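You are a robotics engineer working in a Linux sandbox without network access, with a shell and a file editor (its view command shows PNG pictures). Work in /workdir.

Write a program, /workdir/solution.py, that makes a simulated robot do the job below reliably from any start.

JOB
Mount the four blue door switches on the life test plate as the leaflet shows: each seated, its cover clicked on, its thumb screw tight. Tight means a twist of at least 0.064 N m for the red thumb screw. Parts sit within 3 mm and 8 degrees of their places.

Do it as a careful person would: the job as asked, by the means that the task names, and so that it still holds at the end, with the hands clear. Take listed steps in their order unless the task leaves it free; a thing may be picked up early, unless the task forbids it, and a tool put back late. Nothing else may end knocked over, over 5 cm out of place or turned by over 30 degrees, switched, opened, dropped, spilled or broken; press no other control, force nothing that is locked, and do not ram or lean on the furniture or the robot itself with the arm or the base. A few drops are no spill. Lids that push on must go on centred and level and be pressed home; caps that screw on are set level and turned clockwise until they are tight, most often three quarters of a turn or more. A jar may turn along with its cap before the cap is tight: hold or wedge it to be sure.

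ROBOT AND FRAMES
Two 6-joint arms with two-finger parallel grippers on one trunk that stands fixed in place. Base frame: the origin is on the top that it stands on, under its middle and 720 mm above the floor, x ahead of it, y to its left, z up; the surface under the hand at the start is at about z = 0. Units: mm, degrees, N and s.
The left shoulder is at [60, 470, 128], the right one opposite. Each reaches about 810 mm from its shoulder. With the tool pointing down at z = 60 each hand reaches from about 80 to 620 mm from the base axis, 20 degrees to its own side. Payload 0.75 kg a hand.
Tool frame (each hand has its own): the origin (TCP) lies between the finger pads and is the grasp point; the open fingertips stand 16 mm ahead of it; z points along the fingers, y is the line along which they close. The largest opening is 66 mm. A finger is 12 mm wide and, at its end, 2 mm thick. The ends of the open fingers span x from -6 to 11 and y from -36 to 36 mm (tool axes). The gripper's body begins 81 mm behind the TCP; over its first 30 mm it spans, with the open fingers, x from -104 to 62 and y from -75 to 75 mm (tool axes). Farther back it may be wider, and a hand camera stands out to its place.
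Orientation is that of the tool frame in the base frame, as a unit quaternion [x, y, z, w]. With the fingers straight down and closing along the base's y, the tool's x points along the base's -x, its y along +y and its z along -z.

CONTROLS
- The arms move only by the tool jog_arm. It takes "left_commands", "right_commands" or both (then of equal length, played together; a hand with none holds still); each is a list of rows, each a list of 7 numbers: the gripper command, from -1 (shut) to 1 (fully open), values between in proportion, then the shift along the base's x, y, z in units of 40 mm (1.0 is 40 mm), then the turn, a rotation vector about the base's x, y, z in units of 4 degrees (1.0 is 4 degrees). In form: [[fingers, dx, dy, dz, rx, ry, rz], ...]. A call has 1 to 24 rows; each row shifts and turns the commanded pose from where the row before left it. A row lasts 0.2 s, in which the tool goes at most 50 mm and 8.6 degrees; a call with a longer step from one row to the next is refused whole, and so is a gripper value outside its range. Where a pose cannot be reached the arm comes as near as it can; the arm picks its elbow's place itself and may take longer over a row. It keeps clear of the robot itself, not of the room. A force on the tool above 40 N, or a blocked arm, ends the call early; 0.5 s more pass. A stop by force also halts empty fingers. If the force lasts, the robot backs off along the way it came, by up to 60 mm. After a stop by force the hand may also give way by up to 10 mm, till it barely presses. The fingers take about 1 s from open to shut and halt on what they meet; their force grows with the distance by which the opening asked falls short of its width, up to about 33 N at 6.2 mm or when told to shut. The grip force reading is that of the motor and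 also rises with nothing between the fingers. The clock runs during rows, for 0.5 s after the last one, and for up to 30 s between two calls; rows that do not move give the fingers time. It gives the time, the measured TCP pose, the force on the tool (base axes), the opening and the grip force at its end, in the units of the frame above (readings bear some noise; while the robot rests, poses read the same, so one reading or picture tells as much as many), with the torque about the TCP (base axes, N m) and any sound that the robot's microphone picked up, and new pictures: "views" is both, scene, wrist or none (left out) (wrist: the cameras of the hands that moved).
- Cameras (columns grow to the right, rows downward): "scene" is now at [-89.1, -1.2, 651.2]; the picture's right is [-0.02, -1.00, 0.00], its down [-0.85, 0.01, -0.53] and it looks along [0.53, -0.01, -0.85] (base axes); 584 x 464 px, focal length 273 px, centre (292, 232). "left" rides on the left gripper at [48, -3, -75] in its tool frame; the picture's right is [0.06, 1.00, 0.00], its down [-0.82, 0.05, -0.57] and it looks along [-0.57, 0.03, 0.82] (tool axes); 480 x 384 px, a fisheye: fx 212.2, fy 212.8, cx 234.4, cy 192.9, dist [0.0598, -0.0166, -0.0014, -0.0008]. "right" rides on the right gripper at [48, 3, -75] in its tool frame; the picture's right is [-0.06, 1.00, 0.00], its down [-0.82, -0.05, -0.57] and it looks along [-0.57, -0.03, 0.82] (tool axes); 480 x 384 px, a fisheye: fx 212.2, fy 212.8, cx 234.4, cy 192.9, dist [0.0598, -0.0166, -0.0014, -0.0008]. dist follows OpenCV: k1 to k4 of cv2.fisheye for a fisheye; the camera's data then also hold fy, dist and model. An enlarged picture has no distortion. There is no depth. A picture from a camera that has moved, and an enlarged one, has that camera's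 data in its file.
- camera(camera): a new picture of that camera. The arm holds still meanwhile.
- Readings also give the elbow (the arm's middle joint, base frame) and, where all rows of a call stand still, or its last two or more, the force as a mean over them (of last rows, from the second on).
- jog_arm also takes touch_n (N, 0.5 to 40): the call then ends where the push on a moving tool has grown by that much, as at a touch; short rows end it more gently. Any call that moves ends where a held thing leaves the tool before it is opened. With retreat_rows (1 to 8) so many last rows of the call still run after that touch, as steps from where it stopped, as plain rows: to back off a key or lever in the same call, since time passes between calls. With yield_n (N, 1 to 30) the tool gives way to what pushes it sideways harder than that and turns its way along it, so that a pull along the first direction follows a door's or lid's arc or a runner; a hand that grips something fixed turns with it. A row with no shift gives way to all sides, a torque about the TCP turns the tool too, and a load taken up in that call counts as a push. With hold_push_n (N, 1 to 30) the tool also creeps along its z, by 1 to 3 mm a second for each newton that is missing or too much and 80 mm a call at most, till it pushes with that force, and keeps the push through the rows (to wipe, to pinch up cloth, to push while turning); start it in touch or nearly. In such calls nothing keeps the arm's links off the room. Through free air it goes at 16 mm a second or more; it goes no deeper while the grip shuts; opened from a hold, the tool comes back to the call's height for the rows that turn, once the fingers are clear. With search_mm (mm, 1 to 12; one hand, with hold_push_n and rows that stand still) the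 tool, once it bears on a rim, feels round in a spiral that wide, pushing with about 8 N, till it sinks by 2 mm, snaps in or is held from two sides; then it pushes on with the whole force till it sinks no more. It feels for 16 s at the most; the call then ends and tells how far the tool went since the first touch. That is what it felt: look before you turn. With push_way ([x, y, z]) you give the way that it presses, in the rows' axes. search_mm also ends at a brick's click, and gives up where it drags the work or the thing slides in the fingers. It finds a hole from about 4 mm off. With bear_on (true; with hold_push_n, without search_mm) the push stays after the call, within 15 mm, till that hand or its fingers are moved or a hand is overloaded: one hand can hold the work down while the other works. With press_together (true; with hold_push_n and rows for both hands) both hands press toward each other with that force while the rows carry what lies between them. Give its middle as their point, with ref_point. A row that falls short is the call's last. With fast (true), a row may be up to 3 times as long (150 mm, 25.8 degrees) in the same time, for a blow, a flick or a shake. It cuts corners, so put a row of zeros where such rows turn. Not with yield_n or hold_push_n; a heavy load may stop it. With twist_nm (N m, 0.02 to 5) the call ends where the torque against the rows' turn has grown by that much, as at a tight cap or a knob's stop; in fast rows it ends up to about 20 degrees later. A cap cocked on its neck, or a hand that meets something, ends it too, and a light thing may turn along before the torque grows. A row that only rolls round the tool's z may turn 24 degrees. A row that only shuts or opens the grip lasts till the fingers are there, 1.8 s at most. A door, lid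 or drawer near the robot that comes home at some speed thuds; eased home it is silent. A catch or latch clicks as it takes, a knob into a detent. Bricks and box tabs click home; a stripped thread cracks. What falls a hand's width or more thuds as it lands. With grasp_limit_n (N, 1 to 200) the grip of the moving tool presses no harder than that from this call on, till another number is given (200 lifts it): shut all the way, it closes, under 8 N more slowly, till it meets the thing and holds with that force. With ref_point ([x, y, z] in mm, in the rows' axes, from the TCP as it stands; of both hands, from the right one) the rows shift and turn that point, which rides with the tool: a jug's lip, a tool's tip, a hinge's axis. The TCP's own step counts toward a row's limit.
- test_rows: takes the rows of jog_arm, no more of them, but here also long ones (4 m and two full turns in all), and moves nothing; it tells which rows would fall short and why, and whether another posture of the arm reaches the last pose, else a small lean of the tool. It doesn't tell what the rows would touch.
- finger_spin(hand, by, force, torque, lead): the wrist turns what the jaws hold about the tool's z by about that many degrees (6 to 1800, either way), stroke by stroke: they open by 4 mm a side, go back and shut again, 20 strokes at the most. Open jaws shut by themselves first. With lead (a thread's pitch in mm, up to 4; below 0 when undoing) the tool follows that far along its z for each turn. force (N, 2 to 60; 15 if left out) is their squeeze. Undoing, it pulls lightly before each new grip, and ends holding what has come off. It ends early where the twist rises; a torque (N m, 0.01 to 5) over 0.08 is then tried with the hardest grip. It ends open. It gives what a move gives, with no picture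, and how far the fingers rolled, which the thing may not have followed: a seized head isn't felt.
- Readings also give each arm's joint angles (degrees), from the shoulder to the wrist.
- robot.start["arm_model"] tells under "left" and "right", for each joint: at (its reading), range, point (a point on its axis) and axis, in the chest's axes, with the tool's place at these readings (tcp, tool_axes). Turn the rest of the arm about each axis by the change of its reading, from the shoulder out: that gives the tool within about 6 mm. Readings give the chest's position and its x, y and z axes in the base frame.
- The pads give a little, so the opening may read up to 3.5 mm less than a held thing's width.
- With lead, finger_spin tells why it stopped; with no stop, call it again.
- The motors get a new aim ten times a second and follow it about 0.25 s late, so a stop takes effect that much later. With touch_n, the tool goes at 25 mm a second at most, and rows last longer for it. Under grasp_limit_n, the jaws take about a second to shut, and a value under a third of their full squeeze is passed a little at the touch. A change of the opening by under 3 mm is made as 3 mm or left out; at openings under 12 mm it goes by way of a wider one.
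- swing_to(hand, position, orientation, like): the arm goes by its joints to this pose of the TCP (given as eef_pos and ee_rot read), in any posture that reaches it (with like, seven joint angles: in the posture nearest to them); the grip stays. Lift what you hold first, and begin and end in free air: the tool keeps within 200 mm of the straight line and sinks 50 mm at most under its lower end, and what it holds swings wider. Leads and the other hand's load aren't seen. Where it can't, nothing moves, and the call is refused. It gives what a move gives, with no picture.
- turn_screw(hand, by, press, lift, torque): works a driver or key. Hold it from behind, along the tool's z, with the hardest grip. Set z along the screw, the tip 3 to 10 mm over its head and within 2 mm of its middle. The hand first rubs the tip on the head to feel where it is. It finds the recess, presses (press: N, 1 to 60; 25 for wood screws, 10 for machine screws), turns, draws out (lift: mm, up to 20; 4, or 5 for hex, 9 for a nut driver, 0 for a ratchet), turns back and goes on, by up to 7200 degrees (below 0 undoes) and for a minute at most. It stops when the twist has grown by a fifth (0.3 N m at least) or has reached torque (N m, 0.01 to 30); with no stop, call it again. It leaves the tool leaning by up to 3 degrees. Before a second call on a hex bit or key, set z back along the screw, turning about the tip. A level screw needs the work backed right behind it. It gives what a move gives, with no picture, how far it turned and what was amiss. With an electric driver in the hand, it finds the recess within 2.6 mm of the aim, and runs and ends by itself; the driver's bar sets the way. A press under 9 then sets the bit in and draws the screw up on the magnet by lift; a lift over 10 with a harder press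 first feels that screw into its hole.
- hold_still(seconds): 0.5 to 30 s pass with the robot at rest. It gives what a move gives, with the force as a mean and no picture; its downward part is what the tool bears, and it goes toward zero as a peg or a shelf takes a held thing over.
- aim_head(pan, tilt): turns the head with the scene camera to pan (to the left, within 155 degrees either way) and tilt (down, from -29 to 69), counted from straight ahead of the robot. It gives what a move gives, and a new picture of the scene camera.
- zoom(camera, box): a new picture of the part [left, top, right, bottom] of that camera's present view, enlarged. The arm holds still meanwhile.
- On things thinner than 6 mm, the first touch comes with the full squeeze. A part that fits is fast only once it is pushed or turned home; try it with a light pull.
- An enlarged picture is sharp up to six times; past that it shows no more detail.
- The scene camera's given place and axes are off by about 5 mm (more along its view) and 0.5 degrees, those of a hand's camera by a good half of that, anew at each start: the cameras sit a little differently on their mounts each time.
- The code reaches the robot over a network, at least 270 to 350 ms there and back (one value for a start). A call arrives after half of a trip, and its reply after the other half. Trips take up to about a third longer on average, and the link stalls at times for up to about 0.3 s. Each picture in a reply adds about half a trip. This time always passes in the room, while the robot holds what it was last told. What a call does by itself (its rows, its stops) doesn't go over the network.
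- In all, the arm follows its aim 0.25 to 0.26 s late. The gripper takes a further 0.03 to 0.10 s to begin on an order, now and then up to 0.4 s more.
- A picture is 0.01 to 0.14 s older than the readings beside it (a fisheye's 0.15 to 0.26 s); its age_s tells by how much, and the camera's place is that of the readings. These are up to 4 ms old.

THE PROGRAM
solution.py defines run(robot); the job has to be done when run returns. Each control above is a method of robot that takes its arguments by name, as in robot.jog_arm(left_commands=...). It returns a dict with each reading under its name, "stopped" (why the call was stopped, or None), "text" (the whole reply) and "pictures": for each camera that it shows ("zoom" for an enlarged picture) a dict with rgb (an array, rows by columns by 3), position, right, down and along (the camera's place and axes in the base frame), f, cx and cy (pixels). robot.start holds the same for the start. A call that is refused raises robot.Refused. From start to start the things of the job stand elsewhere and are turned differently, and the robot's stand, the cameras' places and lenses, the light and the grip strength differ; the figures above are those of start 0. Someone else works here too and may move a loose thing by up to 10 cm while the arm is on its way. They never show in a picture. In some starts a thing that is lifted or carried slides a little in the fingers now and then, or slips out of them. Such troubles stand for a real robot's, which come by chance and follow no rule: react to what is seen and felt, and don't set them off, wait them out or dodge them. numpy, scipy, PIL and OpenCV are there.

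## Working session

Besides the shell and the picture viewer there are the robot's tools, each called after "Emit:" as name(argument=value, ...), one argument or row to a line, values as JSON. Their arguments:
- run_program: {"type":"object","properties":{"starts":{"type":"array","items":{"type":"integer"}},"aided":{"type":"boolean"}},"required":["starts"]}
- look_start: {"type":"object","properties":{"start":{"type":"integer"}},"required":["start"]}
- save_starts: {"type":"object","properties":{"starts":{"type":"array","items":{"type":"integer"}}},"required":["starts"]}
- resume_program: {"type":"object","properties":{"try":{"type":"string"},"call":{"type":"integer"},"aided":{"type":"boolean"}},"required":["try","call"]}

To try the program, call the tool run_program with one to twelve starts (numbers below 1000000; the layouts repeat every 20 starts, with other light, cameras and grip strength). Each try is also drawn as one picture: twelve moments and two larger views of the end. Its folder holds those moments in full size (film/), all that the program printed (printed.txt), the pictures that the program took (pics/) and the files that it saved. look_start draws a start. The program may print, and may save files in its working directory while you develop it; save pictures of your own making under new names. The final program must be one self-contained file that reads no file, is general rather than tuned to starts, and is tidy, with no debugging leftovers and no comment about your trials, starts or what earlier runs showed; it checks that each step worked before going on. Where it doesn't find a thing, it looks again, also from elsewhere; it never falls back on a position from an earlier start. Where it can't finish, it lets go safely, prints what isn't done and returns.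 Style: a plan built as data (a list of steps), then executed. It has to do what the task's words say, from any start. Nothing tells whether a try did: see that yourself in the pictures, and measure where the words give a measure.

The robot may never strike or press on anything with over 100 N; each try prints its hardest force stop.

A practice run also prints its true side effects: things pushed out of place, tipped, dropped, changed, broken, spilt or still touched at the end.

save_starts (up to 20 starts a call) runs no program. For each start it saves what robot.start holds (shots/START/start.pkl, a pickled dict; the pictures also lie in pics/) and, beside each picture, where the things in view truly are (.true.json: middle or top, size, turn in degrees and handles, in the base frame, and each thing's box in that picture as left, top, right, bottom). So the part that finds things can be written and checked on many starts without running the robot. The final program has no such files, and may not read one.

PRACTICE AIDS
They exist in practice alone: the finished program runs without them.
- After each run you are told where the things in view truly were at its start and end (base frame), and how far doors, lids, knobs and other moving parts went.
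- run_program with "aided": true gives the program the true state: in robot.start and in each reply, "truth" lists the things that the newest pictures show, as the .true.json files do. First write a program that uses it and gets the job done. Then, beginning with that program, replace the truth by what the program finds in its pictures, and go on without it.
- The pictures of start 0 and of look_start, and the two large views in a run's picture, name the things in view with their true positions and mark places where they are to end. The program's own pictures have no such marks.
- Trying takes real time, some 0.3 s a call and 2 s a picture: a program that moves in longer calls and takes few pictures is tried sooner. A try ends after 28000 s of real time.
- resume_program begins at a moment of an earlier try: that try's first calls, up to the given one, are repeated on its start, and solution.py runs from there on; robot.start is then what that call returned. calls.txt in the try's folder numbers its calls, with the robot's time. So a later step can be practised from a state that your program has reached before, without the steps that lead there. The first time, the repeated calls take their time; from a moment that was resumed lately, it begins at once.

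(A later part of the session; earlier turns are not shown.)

```bash
cd /workdir && grep -n "===== 14" runs/041_start79/dev.txt | head -3; awk '/===== 14/{c++} c>=1 && c<=2' runs/041_start79/dev.txt | cut -c1-210 | head -90; ls runs/041_start79 | grep -v "^ck\|^k0\|^o0"
```

```text
531: 504  952.7 ===== 14 put in the screw at RL cpu 39
591: 555 1055.4 ===== 14 put in the screw at RL cpu 48
616: 579 1093.2 ===== 14 put in the screw at RL cpu 52
 504  952.7 ===== 14 put in the screw at RL cpu 39
 504  952.7   choose 3 r sc(383,-23) p0 o37 t1 q[  54   47   55    0   78 -141]->S(435,-100) t0 c9.9 4.9s
 506  961.7       anchor right moved [-0.5 -0.4 -6.3] [-0.5  0.5 -0.0] F [0.3 0.6 1.3] [-2.8 -4.1 -1.1]
 506  961.7     travel right 3 to [390.8 -22.4  64.6] err [-0.6 -1.7 -1.3] 9.0s
 507  961.7   inspect sc(383,-23,9|89) q0.63 (0.62 0.63 0.62) moved [-0.5 -0.1  0.2] [-1.0  1.4 -0.5] 0.1s low -0.2
 507  961.7   choose 1 r sc(383,-23) p0 o37 t0 q[  53   48   53    1   80 -141]->S(435,-100) t0 c6.8 1.3s
 508  965.3       glide z48.8 err [0.1 0.3 2.3] F [-3.4 -4.5 -0.7] open 37.4
 509  967.3       glide z32.8 err [-0.9  0.3  2.2] F [0.1 0.1 0.0] open 37.4
 510  969.0       glide z23.8 err [-0.3  0.5  2.5] F [0.8 0.5 0.6] open 37.4
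 511  970.5       glide z20.8 err [-0.1  0.6  0.7] F [0.0 0.5 0.8] open 37.4
 512  972.0       opening 0 -> 18.3 moved [-0.4 -1.1 -1.0] F [-1.6 -2.2  3.4] grip 33.0
 513  974.2       glide z56.8 err [-0.2 -0.7  1.2] F [-0.2  0.3 -1.9] open 18.3
 514  974.2   in hand open 18.3 q 0.74 0.75 change [-0.4  0.2 -0.3] [0.0 0.1 0.1] centre [ 2.1  0.2 11.4] origin moved 0.4 z 46
 517  984.7       anchor right moved [-0.6 -0.3 -1.7] [-0.2  0.2  0.1] F [-0.3  0.5  0.4] [-0.8 -1.3  0.4]
 517  984.7     travel right 3 to [ 424.6 -100.6   49.8] err [-0.2 -0.4  0.4] 10.5s
 518  986.8       glide z29.4 err [-0.5 -0.5  1.3] F [0.4 0.9 0.6] open 18.3
 519  988.3       glide z21.9 err [-0.2 -0.1  0.3] F [-0.2  0.7  0.9] open 18.3
 520  989.4       anchor right moved [ 0.4  0.3 -0.3] [ 0.1 -0.1  0.0] F [-0.2  0.7  0.9] [2.1 1.8 0.1]
 521  990.8       opening 30.3 -> 30.2 moved [-0.2 -0.2  0.1] F [ 1.3  0.5 -0.5] grip 0.0
 522  993.2       glide z67.1 err [-0.2 -0.7  0.7] F [-0.2 -0.6 -1.8] open 30.2
 522  993.2   choose 3 r sc(435,-100) p0 o37 t30 q[ 55  29  94 -36  46 -99]->M(334,23) t59 c9.6 0.7s
 525 1002.2       anchor right moved [-0.3 -0.1  0.5] [-0.1 -0.0  0.2] F [ 1.5  3.5 -1.1] [ 1.5  2.3 -1.2]
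 525 1002.2     travel right 1 to [ 392.5 -100.0   57.0] err [-0.0 -0.0 -0.2] 9.0s
 526 1002.2   inspect sc(435,-100,9|89) q0.62 (0.41 0.62 0.61) moved [ 0.1 -0.7 -0.5] [-0.0  0.1  0.1] 0.1s low -0.5
 526 1002.2   choose 1 r sc(435,-100) p0 o37 t29 q[ 55  29  95 -36  46 -99]->M(334,23) t59 c6.8 0.4s
 527 1005.1       glide z42.0 err [ 1.4 -0.1  1.3] F [-1.7 -2.6 -0.1] open 37.4
 528 1007.0       glide z28.2 err [ 0.4 -0.3  1.4] F [-0.9 -1.7  0.0] open 37.4
 529 1008.7       glide z20.4 err [ 0.9 -0.0  1.0] F [-1.7 -2.2  1.4] open 37.4
 530 1010.1       glide z17.8 err [1.5 0.2 2.2] F [0.0 0.2 1.1] open 37.4
 531 1011.4       glide z17.8 err [ 1.0 -0.6  1.3] F [-1.0 -0.8  0.5] open 37.4
 532 1012.8       glide z17.8 err [1.7 0.6 1.8] F [0.9 0.3 0.6] open 37.4
 533 1014.2       glide z17.8 err [ 0.3 -0.9  1.2] F [0.5 0.2 0.2] open 37.4
 534 1015.6       opening 0 -> 18.1 moved [-0.1  1.2 -0.5] F [1.7 0.5 0.2] grip 32.9
 535 1017.8       glide z53.8 err [ 0.5 -0.1 -0.4] F [-0.7  0.2 -1.2] open 18.1
 536 1017.8   in hand open 18.1 q 0.79 0.80 change [-0.5  0.2 -0.1] [0.0 0.1 0.0] centre [ 1.1  0.2 11.8] origin moved 0.5 z 44
 539 1027.5       anchor right moved [ 0.1  0.2 -0.1] [ 0.1 -0.1 -0.0] F [-0.2 -0.8 -0.4] [-1.0 -0.4 -0.4]
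 539 1027.5     travel right 3 to [334.4  14.0 103.5] err [0.1 0.1 0.5] 9.7s
 540 1027.5   sight q0.77 [ 0.5  0.7  0.9  0.3 -0.2 -0.1] q [  48   23  103   90   37 -111]
 540 1027.5   in hand open 18.1 q 0.69 0.68 change [-0.2  0.0  0.1] [ 0.0 -0.0  0.0] centre [ 0.9  0.2 11.9] origin moved 0.2 z 66
 541 1030.2       glide z86.8 err [-0.3 -0.7  0.4] F [0.4 0.2 1.6] open 18.1
 542 1031.5       glide z86.8 err [0.9 0.1 1.4] F [0.4 0.4 0.8] open 18.1
 543 1033.0       glide z86.8 err [ 0.3 -0.2  0.7] F [-1.4 -2.7 -1.8] open 18.1
 544 1034.7       glide z79.8 err [0.7 0.4 1.9] F [-0.7  0.5  0.9] open 18.1
 545 1036.4       glide z74.3 err [-1.0  1.4  1.9] F [1.1 4.8 0.4] open 18.1
 546 1037.6       anchor right moved [-0.0 -0.0 -0.0] [-0.0  0.1 -0.1] F [1.1 4.8 0.4] [ 0.6  0.6 -1.1]
 546 1037.6   lowered to [-1.5 -1.1  0.4 -0.2  0.3 -0.4]
 547 1037.6   in hand open 18.1 q 0.19 0.21 0.18 0.14 0.18 0.17 0.06 0.05 change [0.0 0.0 0.0] [-0.0  0.0  0.0] centre [ 0.9  0.2 11.9] origin moved 0.0 z 66
 547 1037.6 TROUBLE put in the screw at RL : the screw does not show in the fingers
 547 1037.6 recover
 548 1039.8       anchor left moved [-0.0  1.3  0.8] [ 0.1 -0.2  0.2] F [0.4 0.6 0.5] [ 0.3 -0.2 -0.8]
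 549 1040.9       anchor right moved [-0.6  0.2  0.6] [ 0.1 -0.1 -0.0] F [ 0.6  0.6 -1.1] [ 0.4  0.8 -2.2]
 550 1043.2       glide z104.1 err [  0.1  -0.5 -28.0] F [ 10.9  20.9 -17.9] open 18.1
 551 1046.7     said jog_arm ['stopped in row 10 (right hand): the held thing left the tool; the commanded pose is now the measured one']
 551 1046.7     travel right 3 to [279.2  43.1 108.8] err [ 69.4 -37.8  61.0] 3.5s
 551 1046.7 TROUBLE free the hands : the part slipped out of the right hand
 551 1046.7 recover
 552 1047.8       anchor left moved [ 0.2 -0.2  0.1] [-0.0 -0.0  0.0] F [ 0.3 -0.2 -0.8] [-1.6 -0.2 -0.9]
 553 1048.9       anchor right moved [-0.3 -0.8 -0.7] [-0.3  0.0 -0.0] F [-0.7 -1.1 -0.7] [-0.3 -1.2 -0.6]
 555 1055.4       anchor right moved [ 2.5 -0.1  0.2] [ 0.0 -0.7 -0.2] F [-0.8 -0.2 -0.4] [ 0.3 -1.1  1.1]
 555 1055.4     travel right 2 to [ 256.1 -472.8  221.3] err [-0.2 -2.2  1.2] 6.5s
 555 1055.4 ===== 14 put in the screw at RL cpu 48
 562 1055.4 survey 1.4s missing [0, 1, 0] sc(189,42,9|90) sc(388,53,9|88) fixtures 9
 562 1055.4   suspects screw [(37, -27, 50)]
 564 1067.5       anchor left moved [ 1.1 -1.9 -0.1] [-0.5 -0.3  0.5] F [-2.9  3.2 -1.4] [ 0.3 -0.4 -0.1]
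 564 1067.5     travel left 1 to [343.8  20.1 112.3] err [ 0.7 -3.0  2.3] 12.1s
 565 1067.5   seek sc(333,23,56|0) q0.45 (0.46 0.18 0.19 0.10 0.09 0.50 0.49 0.40 0.31 0.49 0.38 0.47 0.35 0.51 0.36 0.40 0.43 0.48 0.37 0.45 0.31 0.45 0.49 0.42 0.46 0.50 0.51 0.38 0.42 0.51 0.35 0.51 0.35 0.5
 565 1067.5   choose 1 l sc(333,23) p0 o37 t10 q[ 63  36  66 -11  79  87]->M(334,23) t10 c-2.6 0.2s
 567 1072.5       anchor left moved [ 0.4  0.3 -0.0] [ 0.1 -0.1  0.0] F [ 1.9 -4.5  0.4] [ 1.1 -2.7 -0.4]
 567 1072.5     travel left 1 to [324.1  20.1 125.2] err [-2.9  0.0  0.4] 5.0s
 568 1072.5   inspect sc(331,22,62|0) q0.62 (0.66 0.67 0.20) moved [-2.6 -1.1  5.2] [ -0.1  -0.0 122.7] 0.1s low 43.7
 568 1072.5   choose 1 l sc(331,22) p0 o37 t9 q[ 63  34  68 -10  76  75]->M(334,23) t10 c-2.6 0.2s
 569 1075.1       glide z113.2 err [ 0.1  0.0 -0.0] F [ 2.1 -4.8 -0.2] open 37.0
 570 1077.0       glide z97.4 err [0.5 0.1 0.7] F [-0.5  0.1  1.0] open 37.0
 571 1078.5       glide z88.6 err [-0.8 -0.1  2.0] F [-0.1  0.0  1.0] open 37.0
 572 1080.0       glide z85.6 err [-1.3 -0.0  0.9] F [ 0.1 -0.1  1.1] open 37.0
 573 1081.4       glide z85.6 err [-0.9 -0.5  0.6] F [ 0.0 -1.2 -0.3] open 37.0
 574 1082.9       opening 0 -> 18.1 moved [-0.0  0.4 -0.1] F [-0.9  0.2  2.3] grip 32.9
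 575 1084.7     said jog_arm ['stopped in row 5 (left hand): the held thing left the tool; the commanded pose is now the measured one']
 575 1084.7       glide z121.6 err [ -1.6   0.6 -10.5] F [ 0.2  0.0 -0.8] open 0.0
 575 1084.7 TROUBLE put in the screw at RL : the part slipped out of the left hand
 575 1084.7 recover
 576 1085.9       anchor left moved [-0.6  0.8 -0.5] [0.2 0.1 0.1] F [ 0.2  0.0 -0.8] [-0.7  0.9 -1.0]
 577 1087.0       anchor right moved [-0.1  0.6 -1.1] [0.0 0.2 0.1] F [ 0.3 -1.1  1.1] [ 1.2 -0.2  0.5]
 579 1093.2       anchor left moved [0.3 1.0 0.2] [ 0.0 -0.1  0.3] F [-0.5 -0.4 -1.3] [-0.8  0.3 -0.9]
 579 1093.2     travel left 2 to [256.2 468.9 221.2] err [-0.9 -0.1 -1.5] 6.2s
calls.pkl
calls.txt
dev.txt
film
film.png
pics
printed.txt
solution.py
sv0021.pkl
sv0072.pkl
sv0099.pkl
sv0193.pkl
sv0220.pkl
sv0235.pkl
sv0416.pkl
sv0562.pkl
sv0586.pkl
sv0609.pkl
sv0653.pkl
sv0676.pkl
sv0699.pkl
sv0732.pkl
```

```bash
cd /workdir && cat runs/041_start80/printed.txt; grep -n "seek\|inspect\|lowered\|TROUBLE\|check\|=====\|said" runs/041_start80/dev.txt | tail -50 | cut -c1-150; cat runs/041_start82/printed.txt;  grep -n "seek\|inspect\|lowered\|TROUBLE\|check\|=====\|said" runs/041_start82/dev.txt | tail -60 | cut -c1-150
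```

```text
seat the switch at FL: dropped on purpose
click on the cover at RL: dropped on purpose
click on the cover at RL: the cover is not where it was
put in the screw at RL: the screw does not show in the fingers
put in the screw at FR: dropped on purpose
put in the screw at FR: the part slipped out of the left hand
put in the screw at FR: the part slipped out of the left hand
put in the screw at FR: no screw could be taken as it lay
put in the screw at FR: the part slipped out of the left hand
put in the screw at FR: the part slipped out of the left hand
put in the screw at FR: no screw could be taken as it lay
all done at 1893.7 calls 1112
633: 624 1045.5 ===== 15 tighten the screw at RL cpu 54
682: 674 1150.9     said jog_arm ['stopped in row 5 (left hand): the torque grew by the amount asked; the commanded pose is now the measured one']
694: 685 1164.7     said jog_arm ['stopped in row 3 (left hand): the torque grew by the amount asked; the commanded pose is now the measured one']
700: 689 1170.2 ===== 16 put in the screw at FR cpu 54
704: 693 1180.0   inspect sc(216,99,9|89) q0.64 (0.64 0.64 0.64) moved [0.3 0.1 0.0] [-0.2 -0.2 -0.9] 0.1s low 0.0
717: 704 1201.4 TROUBLE put in the screw at FR : dropped on purpose
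723: 709 1211.3 ===== 16 put in the screw at FR cpu 55
728: 721 1222.5   seek sc(324,86,62|0) q0.45 (0.49 0.17 0.15 0.54 0.52 0.35 0.38 0.44 0.59 0.44 0.40 0.39 0.40 0.36 0.45 0.41 0.39 0.35 0.36 0.32 0.45
732: 725 1233.2   inspect sc(328,85,62|2) q0.55 (0.55 0.40 0.14 0.08 0.00) moved [ 4.5 -0.5  0.6] [  -2.7    0.6 -171.5] 0.2s low 44.5
739: 731 1243.5     said jog_arm ['stopped in row 5 (left hand): the held thing left the tool; the commanded pose is now the measured one']
741: 731 1243.5 TROUBLE put in the screw at FR : the part slipped out of the left hand
747: 736 1253.8 ===== 16 put in the screw at FR cpu 60
752: 748 1265.2   seek sc(324,86,62|0) q0.48 (0.54 0.15 0.18 0.55 0.52 0.54 0.32 0.53 0.49 0.54 0.57 0.37 0.46 0.36 0.36 0.36 0.55 0.38 0.58 0.31 0.33
756: 751 1274.1   inspect sc(328,88,62|2) q0.51 (0.49 0.52 0.24 0.19 0.00 0.00 0.42 0.61 0.63 0.62 0.63 0.58 0.61 0.29 0.60 0.61 0.44 0.45 0.36 0.54 0
764: 758 1288.1     said jog_arm ['stopped in row 5 (left hand): the held thing left the tool; the commanded pose is now the measured one']
766: 758 1288.1 TROUBLE put in the screw at FR : the part slipped out of the left hand
772: 762 1296.9 ===== 16 put in the screw at FR cpu 67
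777: 774 1308.0   seek sc(323,85,62|0) q0.45 (0.51 0.17 0.17 0.55 0.50 0.53 0.44 0.41 0.42 0.38 0.37 0.34 0.37 0.43 0.38 0.53 0.41 0.44 0.35 0.38 0.37
781: 777 1312.7   inspect sc(323,86,62|0) q0.52 (0.38 0.35 0.11 0.14 0.49 0.55 0.56 0.37 0.54 0.26 0.60 0.53 0.42 0.35 0.44 0.40 0.41 0.43 0.41 0.41 0
809: 802 1359.1 TROUBLE put in the screw at FR : no screw could be taken as it lay
816: 807 1369.5 ===== 16 put in the screw at FR cpu 76
821: 819 1381.8   inspect sc(328,87,62|1) q0.53 (0.36 0.45 0.20 0.18 0.00 0.00 0.31 0.62 0.44 0.61 0.37 0.61 0.61 0.62 0.40 0.39 0.45 0.38 0.48 0.47 0
828: 825 1394.2     said jog_arm ['stopped in row 6 (left hand): the held thing left the tool; the commanded pose is now the measured one']
830: 825 1394.2 TROUBLE put in the screw at FR : the part slipped out of the left hand
836: 829 1402.8 ===== 16 put in the screw at FR cpu 80
841: 841 1414.2   seek sc(330,85,57|21) q0.40 (0.44 0.18 0.17 0.35 0.47 0.51 0.44 0.44 0.42 0.44 0.36 0.39 0.43 0.38 0.34 0.38 0.35 0.46 0.39 0.42 0.4
845: 845 1418.7   seek sc(324,86,62|0) q0.49 (0.54 0.17 0.21 0.57 0.58 0.59 0.57 0.57 0.49 0.58 0.42 0.37 0.35 0.41 0.34 0.40 0.54 0.36 0.42 0.34 0.41
849: 848 1424.0   inspect sc(322,86,62|1) q0.57 (0.48 0.57 0.00 0.00 0.03) moved [-1.7  0.4  0.6] [  0.1  -0.6 -16.2] 0.3s low 44.4
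857: 855 1436.0     said jog_arm ['stopped in row 6 (left hand): the held thing left the tool; the commanded pose is now the measured one']
859: 855 1436.0 TROUBLE put in the screw at FR : the part slipped out of the left hand
865: 859 1443.9 ===== 16 put in the screw at FR cpu 86
870: 871 1455.1   seek sc(324,85,62|0) q0.50 (0.55 0.17 0.16 0.58 0.38 0.57 0.56 0.52 0.54 0.50 0.46 0.34 0.35 0.38 0.35 0.36 0.40 0.36 0.43 0.34 0.38
874: 874 1459.7   inspect sc(323,86,62|0) q0.51 (0.37 0.34 0.19 0.16 0.40 0.60 0.44 0.40 0.57 0.59 0.58 0.47 0.61 0.41 0.53 0.43 0.26 0.41 0.42 0.39 0
889: 887 1489.5 TROUBLE put in the screw at FR : no screw could be taken as it lay
896: 893 1501.8 ===== 16 put in the screw at FR cpu 95
901: 905 1514.0   inspect sc(326,86,57|1) q0.53 (0.39 0.37 0.17 0.17 0.63 0.42 0.63 0.33 0.63 0.62 0.33 0.61 0.37 0.64 0.43 0.42 0.40 0.59 0.33 0.42 0
914: 916 1532.1   check q0.67 [1.1 0.9 1.8] 0.3 
915: 916 1532.1 ===== 17 tighten the screw at FR cpu 99
965: 967 1635.1     said jog_arm ['stopped in row 3 (left hand): the torque grew by the amount asked; the commanded pose is now the measured one']
974: 975 1645.1     said jog_arm ['stopped in row 3 (left hand): the torque grew by the amount asked; the commanded pose is now the measured one']
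980: 979 1650.6 ===== 18 put in the screw at FL cpu 99
984: 982 1655.6   inspect sc(208,18,10|89) q0.73 (0.73 0.73 0.74) moved [0.3 0.3 0.6] [ 0.8  0.9 -0.9] 0.1s low 0.3
1003:1000 1687.6   inspect sc(185,49,10|90) q0.74 (0.74 0.73 0.72) moved [ 0.0 -0.4  0.2] [ 0.0  0.0 -0.2] 0.1s low 0.2
1025:1021 1723.3   inspect sc(185,50,10|89) q0.56 (0.45 0.42 0.56 0.44 0.55) moved [0.9 0.6 0.1] [0.0 0.0 0.2] 0.2s low 0.1
1048:1042 1758.6   lowered to [-0.0  1.2 -0.8  0.1  0.2 -0.2]
1053:1046 1762.7   check q0.84 [-1.9 -0.7 -0.2] 0.2 
1054:1046 1762.7 ===== 19 tighten the screw at FL cpu 104
1103:1096 1868.4     said jog_arm ['stopped in row 4 (left hand): the torque grew by the amount asked; the commanded pose is now the measured one']
1113:1105 1879.2     said jog_arm ['stopped in row 3 (left hand): the torque grew by the amount asked; the commanded pose is now the measured one']
1119:1109 1884.8 ===== 20 clear the hands cpu 105
seat the switch at FR: dropped on purpose
seat the switch at FL: the switch is not where it was
click on the cover at FR: dropped on purpose
put in the screw at RL: the screw does not show in the fingers
put in the screw at RL: the screw does not show in the fingers
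put in the screw at RL: the screw does not show in the fingers
put in the screw at RL: the screw does not show in the fingers
free the hands: the part slipped out of the right hand
put in the screw at FL: dropped on purpose
put in the screw at FL: the fingers do not get round the screw
put in the screw at FL: the fingers do not get round the screw
put in the screw at FL: no screw could be taken as it lay
all done at 2068.2 calls 1183
564: 539  911.9 ===== 14 put in the screw at RL cpu 44
568: 542  920.3   inspect sc(157,-169,10|89) q0.61 (0.59 0.59 0.61 0.61 0.59) moved [-1.5  2.8  0.4] [-0.4 -0.3 -0.7] 0.2s low 0.4
589: 562  957.0   inspect sc(186,-173,9|90) q0.73 (0.73 0.73 0.72) moved [ 1.3  1.1 -0.2] [-0.1  0.1  0.5] 0.1s low -0.2
608: 578  984.0   lowered to [-0.9 -0.2  0.3  0.1  0.2 -0.0]
610: 579  984.0 TROUBLE put in the screw at RL : the screw does not show in the fingers
624: 593 1014.3 ===== 14 put in the screw at RL cpu 49
629: 603 1024.8   inspect sc(183,25,9|90) q0.76 (0.75 0.76 0.74) moved [0.3 1.2 0.0] [0.4 0.2 0.0] 0.1s low -0.0
649: 621 1054.8   lowered to [-0.7 -0.7  0.5 -0.1  0.0 -0.0]
651: 622 1054.8 TROUBLE put in the screw at RL : the screw does not show in the fingers
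665: 636 1084.9 ===== 14 put in the screw at RL cpu 52
670: 646 1095.3   inspect sc(184,26,10|90) q0.79 (0.79 0.79 0.77) moved [0.3 1.3 0.3] [ 0.4  0.1 -0.1] 0.1s low 0.2
689: 663 1124.0   lowered to [-0.7 -0.5 -0.0 -0.2  0.2 -0.4]
691: 664 1124.0 TROUBLE put in the screw at RL : the screw does not show in the fingers
705: 678 1154.1 ===== 14 put in the screw at RL cpu 55
710: 688 1164.7   inspect sc(183,25,9|90) q0.77 (0.77 0.77 0.76) moved [ 0.4  1.1 -0.1] [0.4 0.2 0.3] 0.1s low -0.1
731: 707 1195.5   lowered to [-1.1 -0.7  0.3 -0.1  0.1  0.0]
733: 708 1195.5 TROUBLE put in the screw at RL : the screw does not show in the fingers
738: 712 1203.1     said jog_arm ['stopped in row 7 (right hand): the held thing left the tool; the commanded pose is now the measured one']
740: 712 1203.1 TROUBLE free the hands : the part slipped out of the right hand
746: 716 1211.4 ===== 14 put in the screw at RL cpu 59
751: 726 1222.0   seek sc(330,25,62|0) q0.49 (0.51 0.19 0.19 0.07 0.07 0.51 0.58 0.44 0.39 0.38 0.42 0.45 0.42 0.36 0.40 0.41 0.32 0.40 0.53 0.38 0.34
755: 730 1232.2   inspect sc(332,27,57|0) q0.53 (0.43 0.45 0.19 0.14 0.00 0.00 0.62 0.43 0.62 0.47 0.62 0.62 0.61 0.32 0.49 0.46 0.46 0.44 0.37 0.31 0
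768: 741 1249.8   check q0.59 [-0.0 -0.5  0.3] 1.1 
769: 741 1249.8 ===== 15 tighten the screw at RL cpu 65
813: 786 1341.3     said jog_arm ['stopped in row 20 (left hand): the torque grew by the amount asked; the commanded pose is now the measured one']
826: 798 1356.6     said jog_arm ['stopped in row 3 (left hand): the torque grew by the amount asked; the commanded pose is now the measured one']
832: 802 1362.1 ===== 16 put in the screw at FR cpu 65
838: 808 1379.8   inspect sc(440,-65,9|90) q0.61 (0.61 0.61 0.56) moved [-0.6 -1.3  0.1] [ 1.8 -0.1  0.3] 0.1s low -0.8
862: 830 1420.0   inspect sc(436,-99,9|89) q0.57 (0.56 0.57 0.57 0.28 0.55) moved [ 1.9  0.3 -0.2] [0.1 0.0 0.3] 0.2s low -0.2
881: 847 1451.8   lowered to [-0.9 -0.5  0.3 -0.1  0.0 -0.2]
886: 851 1455.8   check q0.84 [-1.1 -0.5  0.2] 0.4 
887: 851 1455.8 ===== 17 tighten the screw at FR cpu 71
935: 900 1559.6     said jog_arm ['stopped in row 4 (left hand): the torque grew by the amount asked; the commanded pose is now the measured one']
946: 910 1572.3     said jog_arm ['stopped in row 4 (left hand): the torque grew by the amount asked; the commanded pose is now the measured one']
952: 914 1577.8 ===== 18 put in the screw at FL cpu 71
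956: 917 1584.9   inspect sc(239,77,9|90) q0.79 (0.79 0.79 0.78) moved [-0.4  0.1  0.1] [ 0.1 -0.4 -0.0] 0.1s low -0.5
978: 937 1617.6   inspect sc(185,79,9|90) q0.77 (0.77 0.77 0.76) moved [ 1.0  4.5 -0.6] [-0.0  0.0 -0.1] 0.1s low -0.6
998: 956 1650.1   inspect sc(178,79,9|89) q0.71 (0.70 0.71 0.70) moved [-6.3  4.6 -0.6] [ 0.1 -0.0  0.2] 0.1s low -0.6
1011: 968 1672.5 TROUBLE put in the screw at FL : dropped on purpose
1017: 973 1682.3 ===== 18 put in the screw at FL cpu 75
1023: 984 1692.2   seek sc(302,104,21|90) q0.59 (0.27 0.33 0.10 0.10 0.67 0.61 0.62 0.62 0.66 0.62 0.38 0.31 0.45 0.62 0.63 0.31 0.64 0.40 0.32 0.29 0
1027: 988 1707.8   inspect sc(302,105,21|89) q0.73 (0.72 0.73 0.28) moved [-0.1  0.8  0.6] [0.0 0.5 1.1] 0.1s low 11.8
1036: 995 1722.0 TROUBLE put in the screw at FL : the fingers do not get round the screw
1043:1001 1735.1 ===== 18 put in the screw at FL cpu 86
1048:1012 1755.2   inspect sc(302,105,21|89) q0.73 (0.73 0.73 0.27) moved [0.1 0.0 0.1] [-0.1  0.2 -0.5] 0.2s low 11.9
1057:1019 1772.8 TROUBLE put in the screw at FL : the fingers do not get round the screw
1064:1025 1785.8 ===== 18 put in the screw at FL cpu 100
1069:1035 1795.1   inspect sc(302,105,21|90) q0.68 (0.68 0.68 0.27) moved [ 0.1 -0.2 -0.2] [-0.1 -0.1 -0.4] 0.1s low 11.6
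1087:1051 1827.1 TROUBLE put in the screw at FL : no screw could be taken as it lay
1094:1057 1839.3 ===== 18 put in the screw at FL cpu 104
1099:1067 1853.6   inspect sc(297,104,21|90) q0.67 (0.67 0.25 0.25) moved [-0.9 -6.4 -0.6] [ -0.0  -0.1 -23.8] 0.1s low 10.9
1103:1070 1861.1   inspect sc(297,105,21|90) q0.71 (0.71 0.71 0.31) moved [-0.3  0.2  0.5] [ 0.1  0.1 -0.0] 0.1s low 11.5
1125:1091 1897.7   inspect sc(208,158,8|90) q0.72 (0.38 0.15 0.72 0.72 0.69) moved [-2.0  8.1 -1.0] [ -0.0   0.1 -31.4] 0.2s low -1.1
1129:1095 1906.5   inspect sc(207,158,9|89) q0.67 (0.66 0.67 0.66) moved [-0.1  0.1  0.5] [-0.0 -0.2 -0.6] 0.1s low -0.5
1147:1111 1933.8   lowered to [-0.6 -0.3  0.4 -0.2  0.1 -0.0]
1152:1115 1937.9   check q0.82 [-1.1 -0.5 -0.1] 0.3 
1153:1115 1937.9 ===== 19 tighten the screw at FL cpu 118
1203:1166 2042.0     said jog_arm ['stopped in row 3 (left hand): the torque grew by the amount asked; the commanded pose is now the measured one']
1214:1176 2053.9     said jog_arm ['stopped in row 3 (left hand): the torque grew by the amount asked; the commanded pose is now the measured one']
1220:1180 2059.4 ===== 20 clear the hands cpu 118
```

```bash
cd /workdir && cat src/f_survey.py
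```

```text
# ---------------------------------------------------------------- finding things on the bench

BENCH = box(-10, 560, -340, 480, 0, 40)     # where the things of the job may lie
LOOKOUTS = at_height(np.array(list(itertools.product((130, 350), (-230, -10, 210, 400)))), 0)    # where a hand looks for them
LEVEL = (30, 30, 0.05, 0.05, 0.05, 20)      # how freely a thing that stands on the bench is fitted
LYING = (30, 30, 2, 8, 8, 20)               # one that may lean on something
FALLEN = (30, 30, 10, 20, 20, 20)           # and one that may lie on top of something


def sharp_picture(robot, whole, focal=1200.0):
    """One sharp picture of the bench, put together from enlarged ones that are exposed alike."""
    corners = np.clip(whole.project(BENCH), 0, whole.size - 1).round()
    low, high = corners.min(0), corners.max(0)
    factor = focal / whole.f
    tile = (whole.size / factor).astype(int)
    counts = np.ceil((high - low) / (tile - 2)).astype(int)
    centre = (whole.centre - low) * factor
    canvas = np.zeros((*((high - low - 2) * factor).astype(int)[::-1], 3), np.uint8)
    for corner in itertools.product(*(np.linspace(a, b - size, n) for a, b, size, n in zip(low, high, tile, counts))):
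        left, top = np.clip(np.round(corner), 0, whole.size - tile).astype(int).tolist()
        right, bottom = left + int(tile[0]), top + int(tile[1])
        part = Picture.of(robot.zoom(camera="scene", box=[left, top, right, bottom])["pictures"]["zoom"])
        small = cv2.resize(part.rgb, (right - left, bottom - top), interpolation=cv2.INTER_AREA)
        gain = np.median((whole.rgb[top:bottom, left:right] + 1.0) / (small + 1.0), axis=(0, 1)).astype(np.float32)
        warp = np.c_[np.eye(2) * focal / part.f, centre - part.centre * focal / part.f]
        cv2.warpAffine(np.clip(part.rgb * gain, 0, 255).astype(np.uint8), warp, canvas.shape[1::-1], canvas,
                       borderMode=cv2.BORDER_TRANSPARENT)
    return Picture(canvas, focal, centre, part.frame)


def best(fits):
    return max(fits, key=lambda found: found.quality)


def candidates(picture, body, guesses, radius, sigma=LEVEL, keep=3, screens=()):
    """Likely fits of a body that lies within radius of one of the guessed poses, at about that pose's height."""
    view = picture.around(np.vstack([apply(guess, body.bounds) for guess in guesses]), radius + 8)
    return [fit(view, body, slid_level(view, body, guess, pixels), sigma=sigma, screens=screens)
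            for _, pixels, guess in search(view, body, guesses, radius, screens, keep)]


def locate(picture, body, guesses, *options, **more):
    return best([Fit(guesses[0]), *candidates(picture, body, guesses, *options, **more)])


def spots(picture, likeness, z, size, least):
    """Places at height z around which the picture is most like something, the likeliest first."""
    scale = picture.scale(picture.on_level(picture.size / 2, z))
    density = cv2.GaussianBlur(likeness.astype(np.float32), (0, 0), size / 4 * scale)
    places = []
    peaks = np.argwhere((density == cv2.dilate(density, np.ones((9, 9)))) & (density > least))
    for v, u in sorted(peaks, key=lambda peak: -density[tuple(peak)]):
        place = picture.on_level((u, v), z)
        if (BENCH[0, :2] - 60 < place[:2]).all() and (place[:2] < BENCH[-1, :2] + 60).all():
            if all(norm(place - other) > 20 for other in places):
                places.append(place)
    return places


def find_plate(picture):
    """The plate shows as four green sockets in a row."""
    small = picture.halved()
    greens = spots(small, small.stuff[GREEN], 22, 36, 0.25)[:16]
    fits = [Fit(np.eye(4))]
    for a, b in itertools.permutations(greens, 2):
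        inner = [min(norm(a + (b - a) * share - other) for other in greens) for share in (1 / 3, 2 / 3)]
        if abs(norm(a - b) - np.ptp(list(STATIONS.values()))) < 16 and max(inner) < 14:
            guess = shift(*(a + b)[:2] / 2) @ turn(z=np.degrees(np.arctan2(*(a - b)[1::-1])) - 90) @ shift(x=-2)
            fits.append(locate(picture, PLATE, [guess @ turn(z=yaw) for yaw in (-3, 0, 3)], 14, (30, 30, 8, 0.3, 0.3, 20), keep=1))
    return best(fits)


def find_leaflets(picture, plate):
    """The leaflets stand in a row behind the plate."""
    leaflets = []
    yaws = np.array([turn(z=yaw) for yaw in range(-12, 13, 3)])
    fits = [locate(picture, LEAFLET, plate @ shift(210, y) @ yaws, 110, (30, 30, 3, 0.5, 1, 20), keep=2) for y in range(-640, 300, 160)]
    for found in sorted(fits, key=lambda found: -found.quality):
        if found.quality > 0.35 and all(gap(found.frame, other)[0] > 300 for _, other in leaflets):
            leaflets.append((LEAFLET, found.frame))
    return leaflets


def dark_patches(picture, known):
    """Black oblongs on the bench that are none of the known things, as (pose, width, length)."""
    small = picture.halved()
    dark = (small.shade < 0.55) & (small.stuff[BLUE:DARK].max(0) < 0.5) & ~small.covered(known)
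    dark = cv2.morphologyEx(dark.astype(np.uint8), cv2.MORPH_OPEN, np.ones((5, 5)))
    for contour in cv2.findContours(dark, cv2.RETR_EXTERNAL, cv2.CHAIN_APPROX_SIMPLE)[0]:
        outline = np.array([small.on_level(pixel, 12)[:2] for pixel in contour[:, 0]], np.float32)
        middle, (width, length), yaw = cv2.minAreaRect(outline)
        if width > length:
            width, length, yaw = length, width, yaw + 90
        if width > 18 and length > 70 and small.holds(contour[:, 0]).all():
            yield shift(*middle) @ turn(z=yaw), width, length


def find_blocks(picture, known):
    """The black blocks on the bench: the switch carrier, the screw holder and the trays of other jobs."""
    blocks = []
    for body in (CARRIER, HOLDER):
        fits = [locate(picture, body, [guess @ turn(z=yaw) for yaw in (-6, -3, 0, 3, 6)], 16 + abs(2 * body.high[1] - length) / 2, keep=2)
                for guess, _, length in dark_patches(picture, known + blocks) if abs(2 * body.high[1] - length) < 70]
        if fits and best(fits).quality > 0.53:
            blocks.append((body, best(fits).frame))
    trays = dark_patches(picture, known + blocks)
    return blocks + [(Body([(box(-width / 2, width / 2, -length / 2, length / 2, 0, 30), DARK)]), frame)
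                     for frame, width, length in trays if width > 40]


def likely_places(picture, kind, known):
    """Where a picture shows something of a part's colour, apart from the known things."""
    small = picture.halved()
    shown = small.stuff[kind.colour] * ~small.covered(known)
    if kind.colour == GREY:
        shown *= (0.42 < small.shade) & (small.shade < 0.9)
    return spots(small, shown, kind.body.middle[2], 22, 0.45 if kind.colour == GREY else 0.2)


def changed_places(picture, earlier, kind, known):
    """Where something of a part's colour has turned up since an earlier picture, apart from the known things."""
    small = picture.halved()
    changed = small.differs(earlier.halved()) * ~small.covered(known)
    coloured = changed * small.stuff[kind.colour] * ((small.shade < 0.9) | (kind.colour != GREY))
    scale = small.scale(BENCH_MIDDLE)
    blobs = changed * cv2.dilate(cv2.erode(coloured, np.ones((3, 3))), np.ones((int(20 * scale),) * 2))
    return spots(small, blobs, kind.body.middle[2], 44, 0.2)


def believable(picture, kind, found, things):
    """The fit slid along the line of sight till the part rests on the things.

    It counts the less, the worse that goes and the less of it shows.
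    """
    eye, points = picture.frame[:3, 3], apply(found.frame, kind.body.points[::4])
    slides = np.outer(np.arange(-18, 19), unit(points.mean(0) - eye))
    room = distance_to([*things, FLOOR], points + slides[:, None])
    doubts = (norm(slides, axis=1) / 4) ** 2 + np.maximum(-room - 1, 0).sum(1) / 2 + (np.maximum(room.min(1), 0) / 1.5) ** 2
    slide = slides[doubts.argmin()]
    sight = points + slide - eye
    shown = picture.holds(picture.project(points)) & (range_to(things, eye, unit(sight)) > norm(sight, axis=1) - 2)
    shown &= np.isinf(range_to([thing for thing in things if thing[0] is kind.body], eye, unit(sight)))
    return Fit(shift(*slide) @ found.frame, found.quality * ramp(shown.mean(), 0.25, 0.6) - 0.015 * doubts.min())


def identify(picture, kind, place, things, rare, screens=()):
    """The best fit of a part that lies on the bench about at a place, in one of its usual or of its rare ways."""
    fits = [Fit(shift(*place))]
    for lean, rarity in kind.leans.items():
        if (rarity > 0.02) == rare:
            for found in candidates(picture, kind.body, shift(*place[:2]) @ kind.resting(lean), 20, LYING, 2, [*things, *screens]):
                fits.append(believable(picture, kind, Fit(found.frame, found.quality - rarity), things))
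    return best(fits)


def perch(eye, place, things):
    """Where a part that shows at a place would come to lie on the things, along the line of sight."""
    sight = (place - eye) / (place - eye)[2]
    points = place + np.outer(np.arange(84, 9, -2) - place[2], sight)
    room = distance_to([*things, FLOOR], points)
    return points[np.argmax(room < np.r_[np.full(len(room) - 1, 6), np.inf])]


def squared(picture, kind, found, screens):
    """The fit with the part resting squarely on the bench, unless the picture speaks against that."""
    frame, square = kind.alike(found.frame)[0], kind.settled(found.frame)
    seen, middle = apply(frame, kind.body.middle), apply(square, kind.body.middle)
    square = shift(*picture.on_level(picture.project(seen), middle[2]) - middle) @ square
    rested = fit(picture, kind.body, square, 1.5, (30, 30, 0.8, 0.4, 0.4, 20), screens)
    return Fit(rested.frame if rested.quality > found.quality - 0.06 and kind.lowest(frame) < 5 else frame, found.quality)


def recognise(picture, kind, place, things, fingers, expected=()):
    """The best fit of a part in a close picture: as expected, or else resting on the bench, or else fallen onto something."""
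    things = near(things, place, 70)
    screens, found = [fingers, *things], Fit(shift(*place))
    if expected:
        found = believable(picture, kind, locate(picture, kind.body, expected, 14, LYING, 2, screens), things)
    for rare in (False, True):
        if found.quality < kind.sure - 0.08 * rare:
            found = best([found, identify(picture, kind, place, things, rare, [fingers])])
    if found.quality < kind.sure - 0.08 and near(things, place, 25):
        for fallen in candidates(picture, kind.body, shift(*place) @ kind.tumbled, 24, FALLEN, 20, screens):
            fallen = fit(picture, kind.body, fallen.frame, 2, FALLEN, screens)
            found = best([found, believable(picture, kind, Fit(fallen.frame, fallen.quality - 0.04), things)])
    return squared(picture, kind, found, screens)


def find_parts(picture, kind, count, known, expected, places, trusting):
    """Up to count loose parts of a kind among the known things: at the expected poses, or else at the likely places."""
    sure, least = (0.62, 0.5) if kind.colour == GREY else (0.6, 0.3)
    fits = [locate(picture, kind.body, [frame], 5, (30, 30, 0.3, 3, 3, 20), 1, near(known, frame[:3, 3], 60)) for frame in expected]

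    def chosen(lenient):
        parts = []
        for k, found in sorted(enumerate(fits), key=lambda item: -item[1].quality):
            part = Part(kind, found.frame)
            if found.quality > (least if k < lenient else sure) and not any(part.overlaps(other, picture.frame[:3, 3]) for other in parts):
                parts.append(part)
        return parts[:count]

    for rare, place in itertools.product((False, True), places[:count + 12]):
        parts = chosen(0)
        if len(parts) < count and all(norm(part.middle - place) > 24 for part in parts):
            fits.append(identify(picture, kind, place, near(known, place, 50), rare))
    return chosen(len(fits) if trusting else len(expected))


class Bench:
    """What stands where, as far as the cameras have shown."""

    def __init__(self, robot):
        self.robot, self.plate, self.correction = robot, None, np.eye(4)
        self.fixtures, self.loose, self.mounted = [], [], {}
        self.last = None    # the picture of the last survey
        self.outsets = {}   # those from when work on each kind of part began, with the parts mounted by then

    def things(self, without=None):
        parts = [part for part in [*self.mounted.values(), *self.loose] if part is not without]
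        return self.fixtures + [(part.kind.body, part.frame) for part in parts]

    def home(self, kind, station):
        return self.plate @ shift(y=STATIONS[station]) @ kind.home

    def is_on_plate(self, part):
        return (np.abs(apply(inv(self.plate), part.middle) - PLATE.middle) < (PLATE.high - PLATE.low) / 2)[:2].all()

    def missing(self, kind):
        return len(STATIONS) - sum(part.kind is kind for part in [*self.mounted.values(), *self.loose])

    def pictures(self):
        whole = Picture.of(self.robot.camera(camera="scene")["pictures"]["scene"])
        sharp = sharp_picture(self.robot, whole)
        whole.frame = sharp.frame = self.correction @ sharp.frame
        return whole, sharp

    def find_plate(self):
        """Find the plate, and from now on take the scene camera's place from it."""
        found = find_plate(self.pictures()[1])
        if found.quality < 0.45:
            raise Trouble("the plate is not in view")
        self.plate = shift(*found.frame[:2, 3]) @ turn(z=rotvec(found.frame)[2])
        self.correction = shift(z=-found.frame[2, 3]) @ self.correction

    def survey(self):
        """Look where the fixtures and the loose parts are now."""
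        whole, sharp = self.pictures()
        self.fixtures = [(PLATE, self.plate), (POLE, shift()), (ARM_BASE, shift(60, 470)), (ARM_BASE, shift(60, -470))]
        self.fixtures += find_leaflets(whole, self.plate)
        before, self.loose, self.last = self.loose, [], sharp
        self.fixtures += find_blocks(sharp, self.things())
        for kind in KINDS:
            if self.missing(kind):
                expected = [part.frame for part in before if part.kind is kind]
                places = self.newcomers(kind) + likely_places(sharp, kind, [thing for thing in self.things() if thing[0] is not PLATE])
                self.loose += find_parts(sharp, kind, self.missing(kind), self.things(), expected, places, not self.outsets)

    def begin(self, kind):
        self.outsets.setdefault(kind, (self.last, set(self.mounted.values())))

    def newcomers(self, kind):
        """Places at which something of a part's colour has turned up since the last outset that is none of the known parts."""
        if not self.outsets:
            return []
        earlier, mounted = [*self.outsets.values()][-1]
        moved = [(part.kind.body, part.frame) for part in [*self.mounted.values(), *self.loose] if part not in mounted]
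        return [perch(self.last.frame[:3, 3], place, self.things()) for place in changed_places(self.last, earlier, kind, moved)]
```

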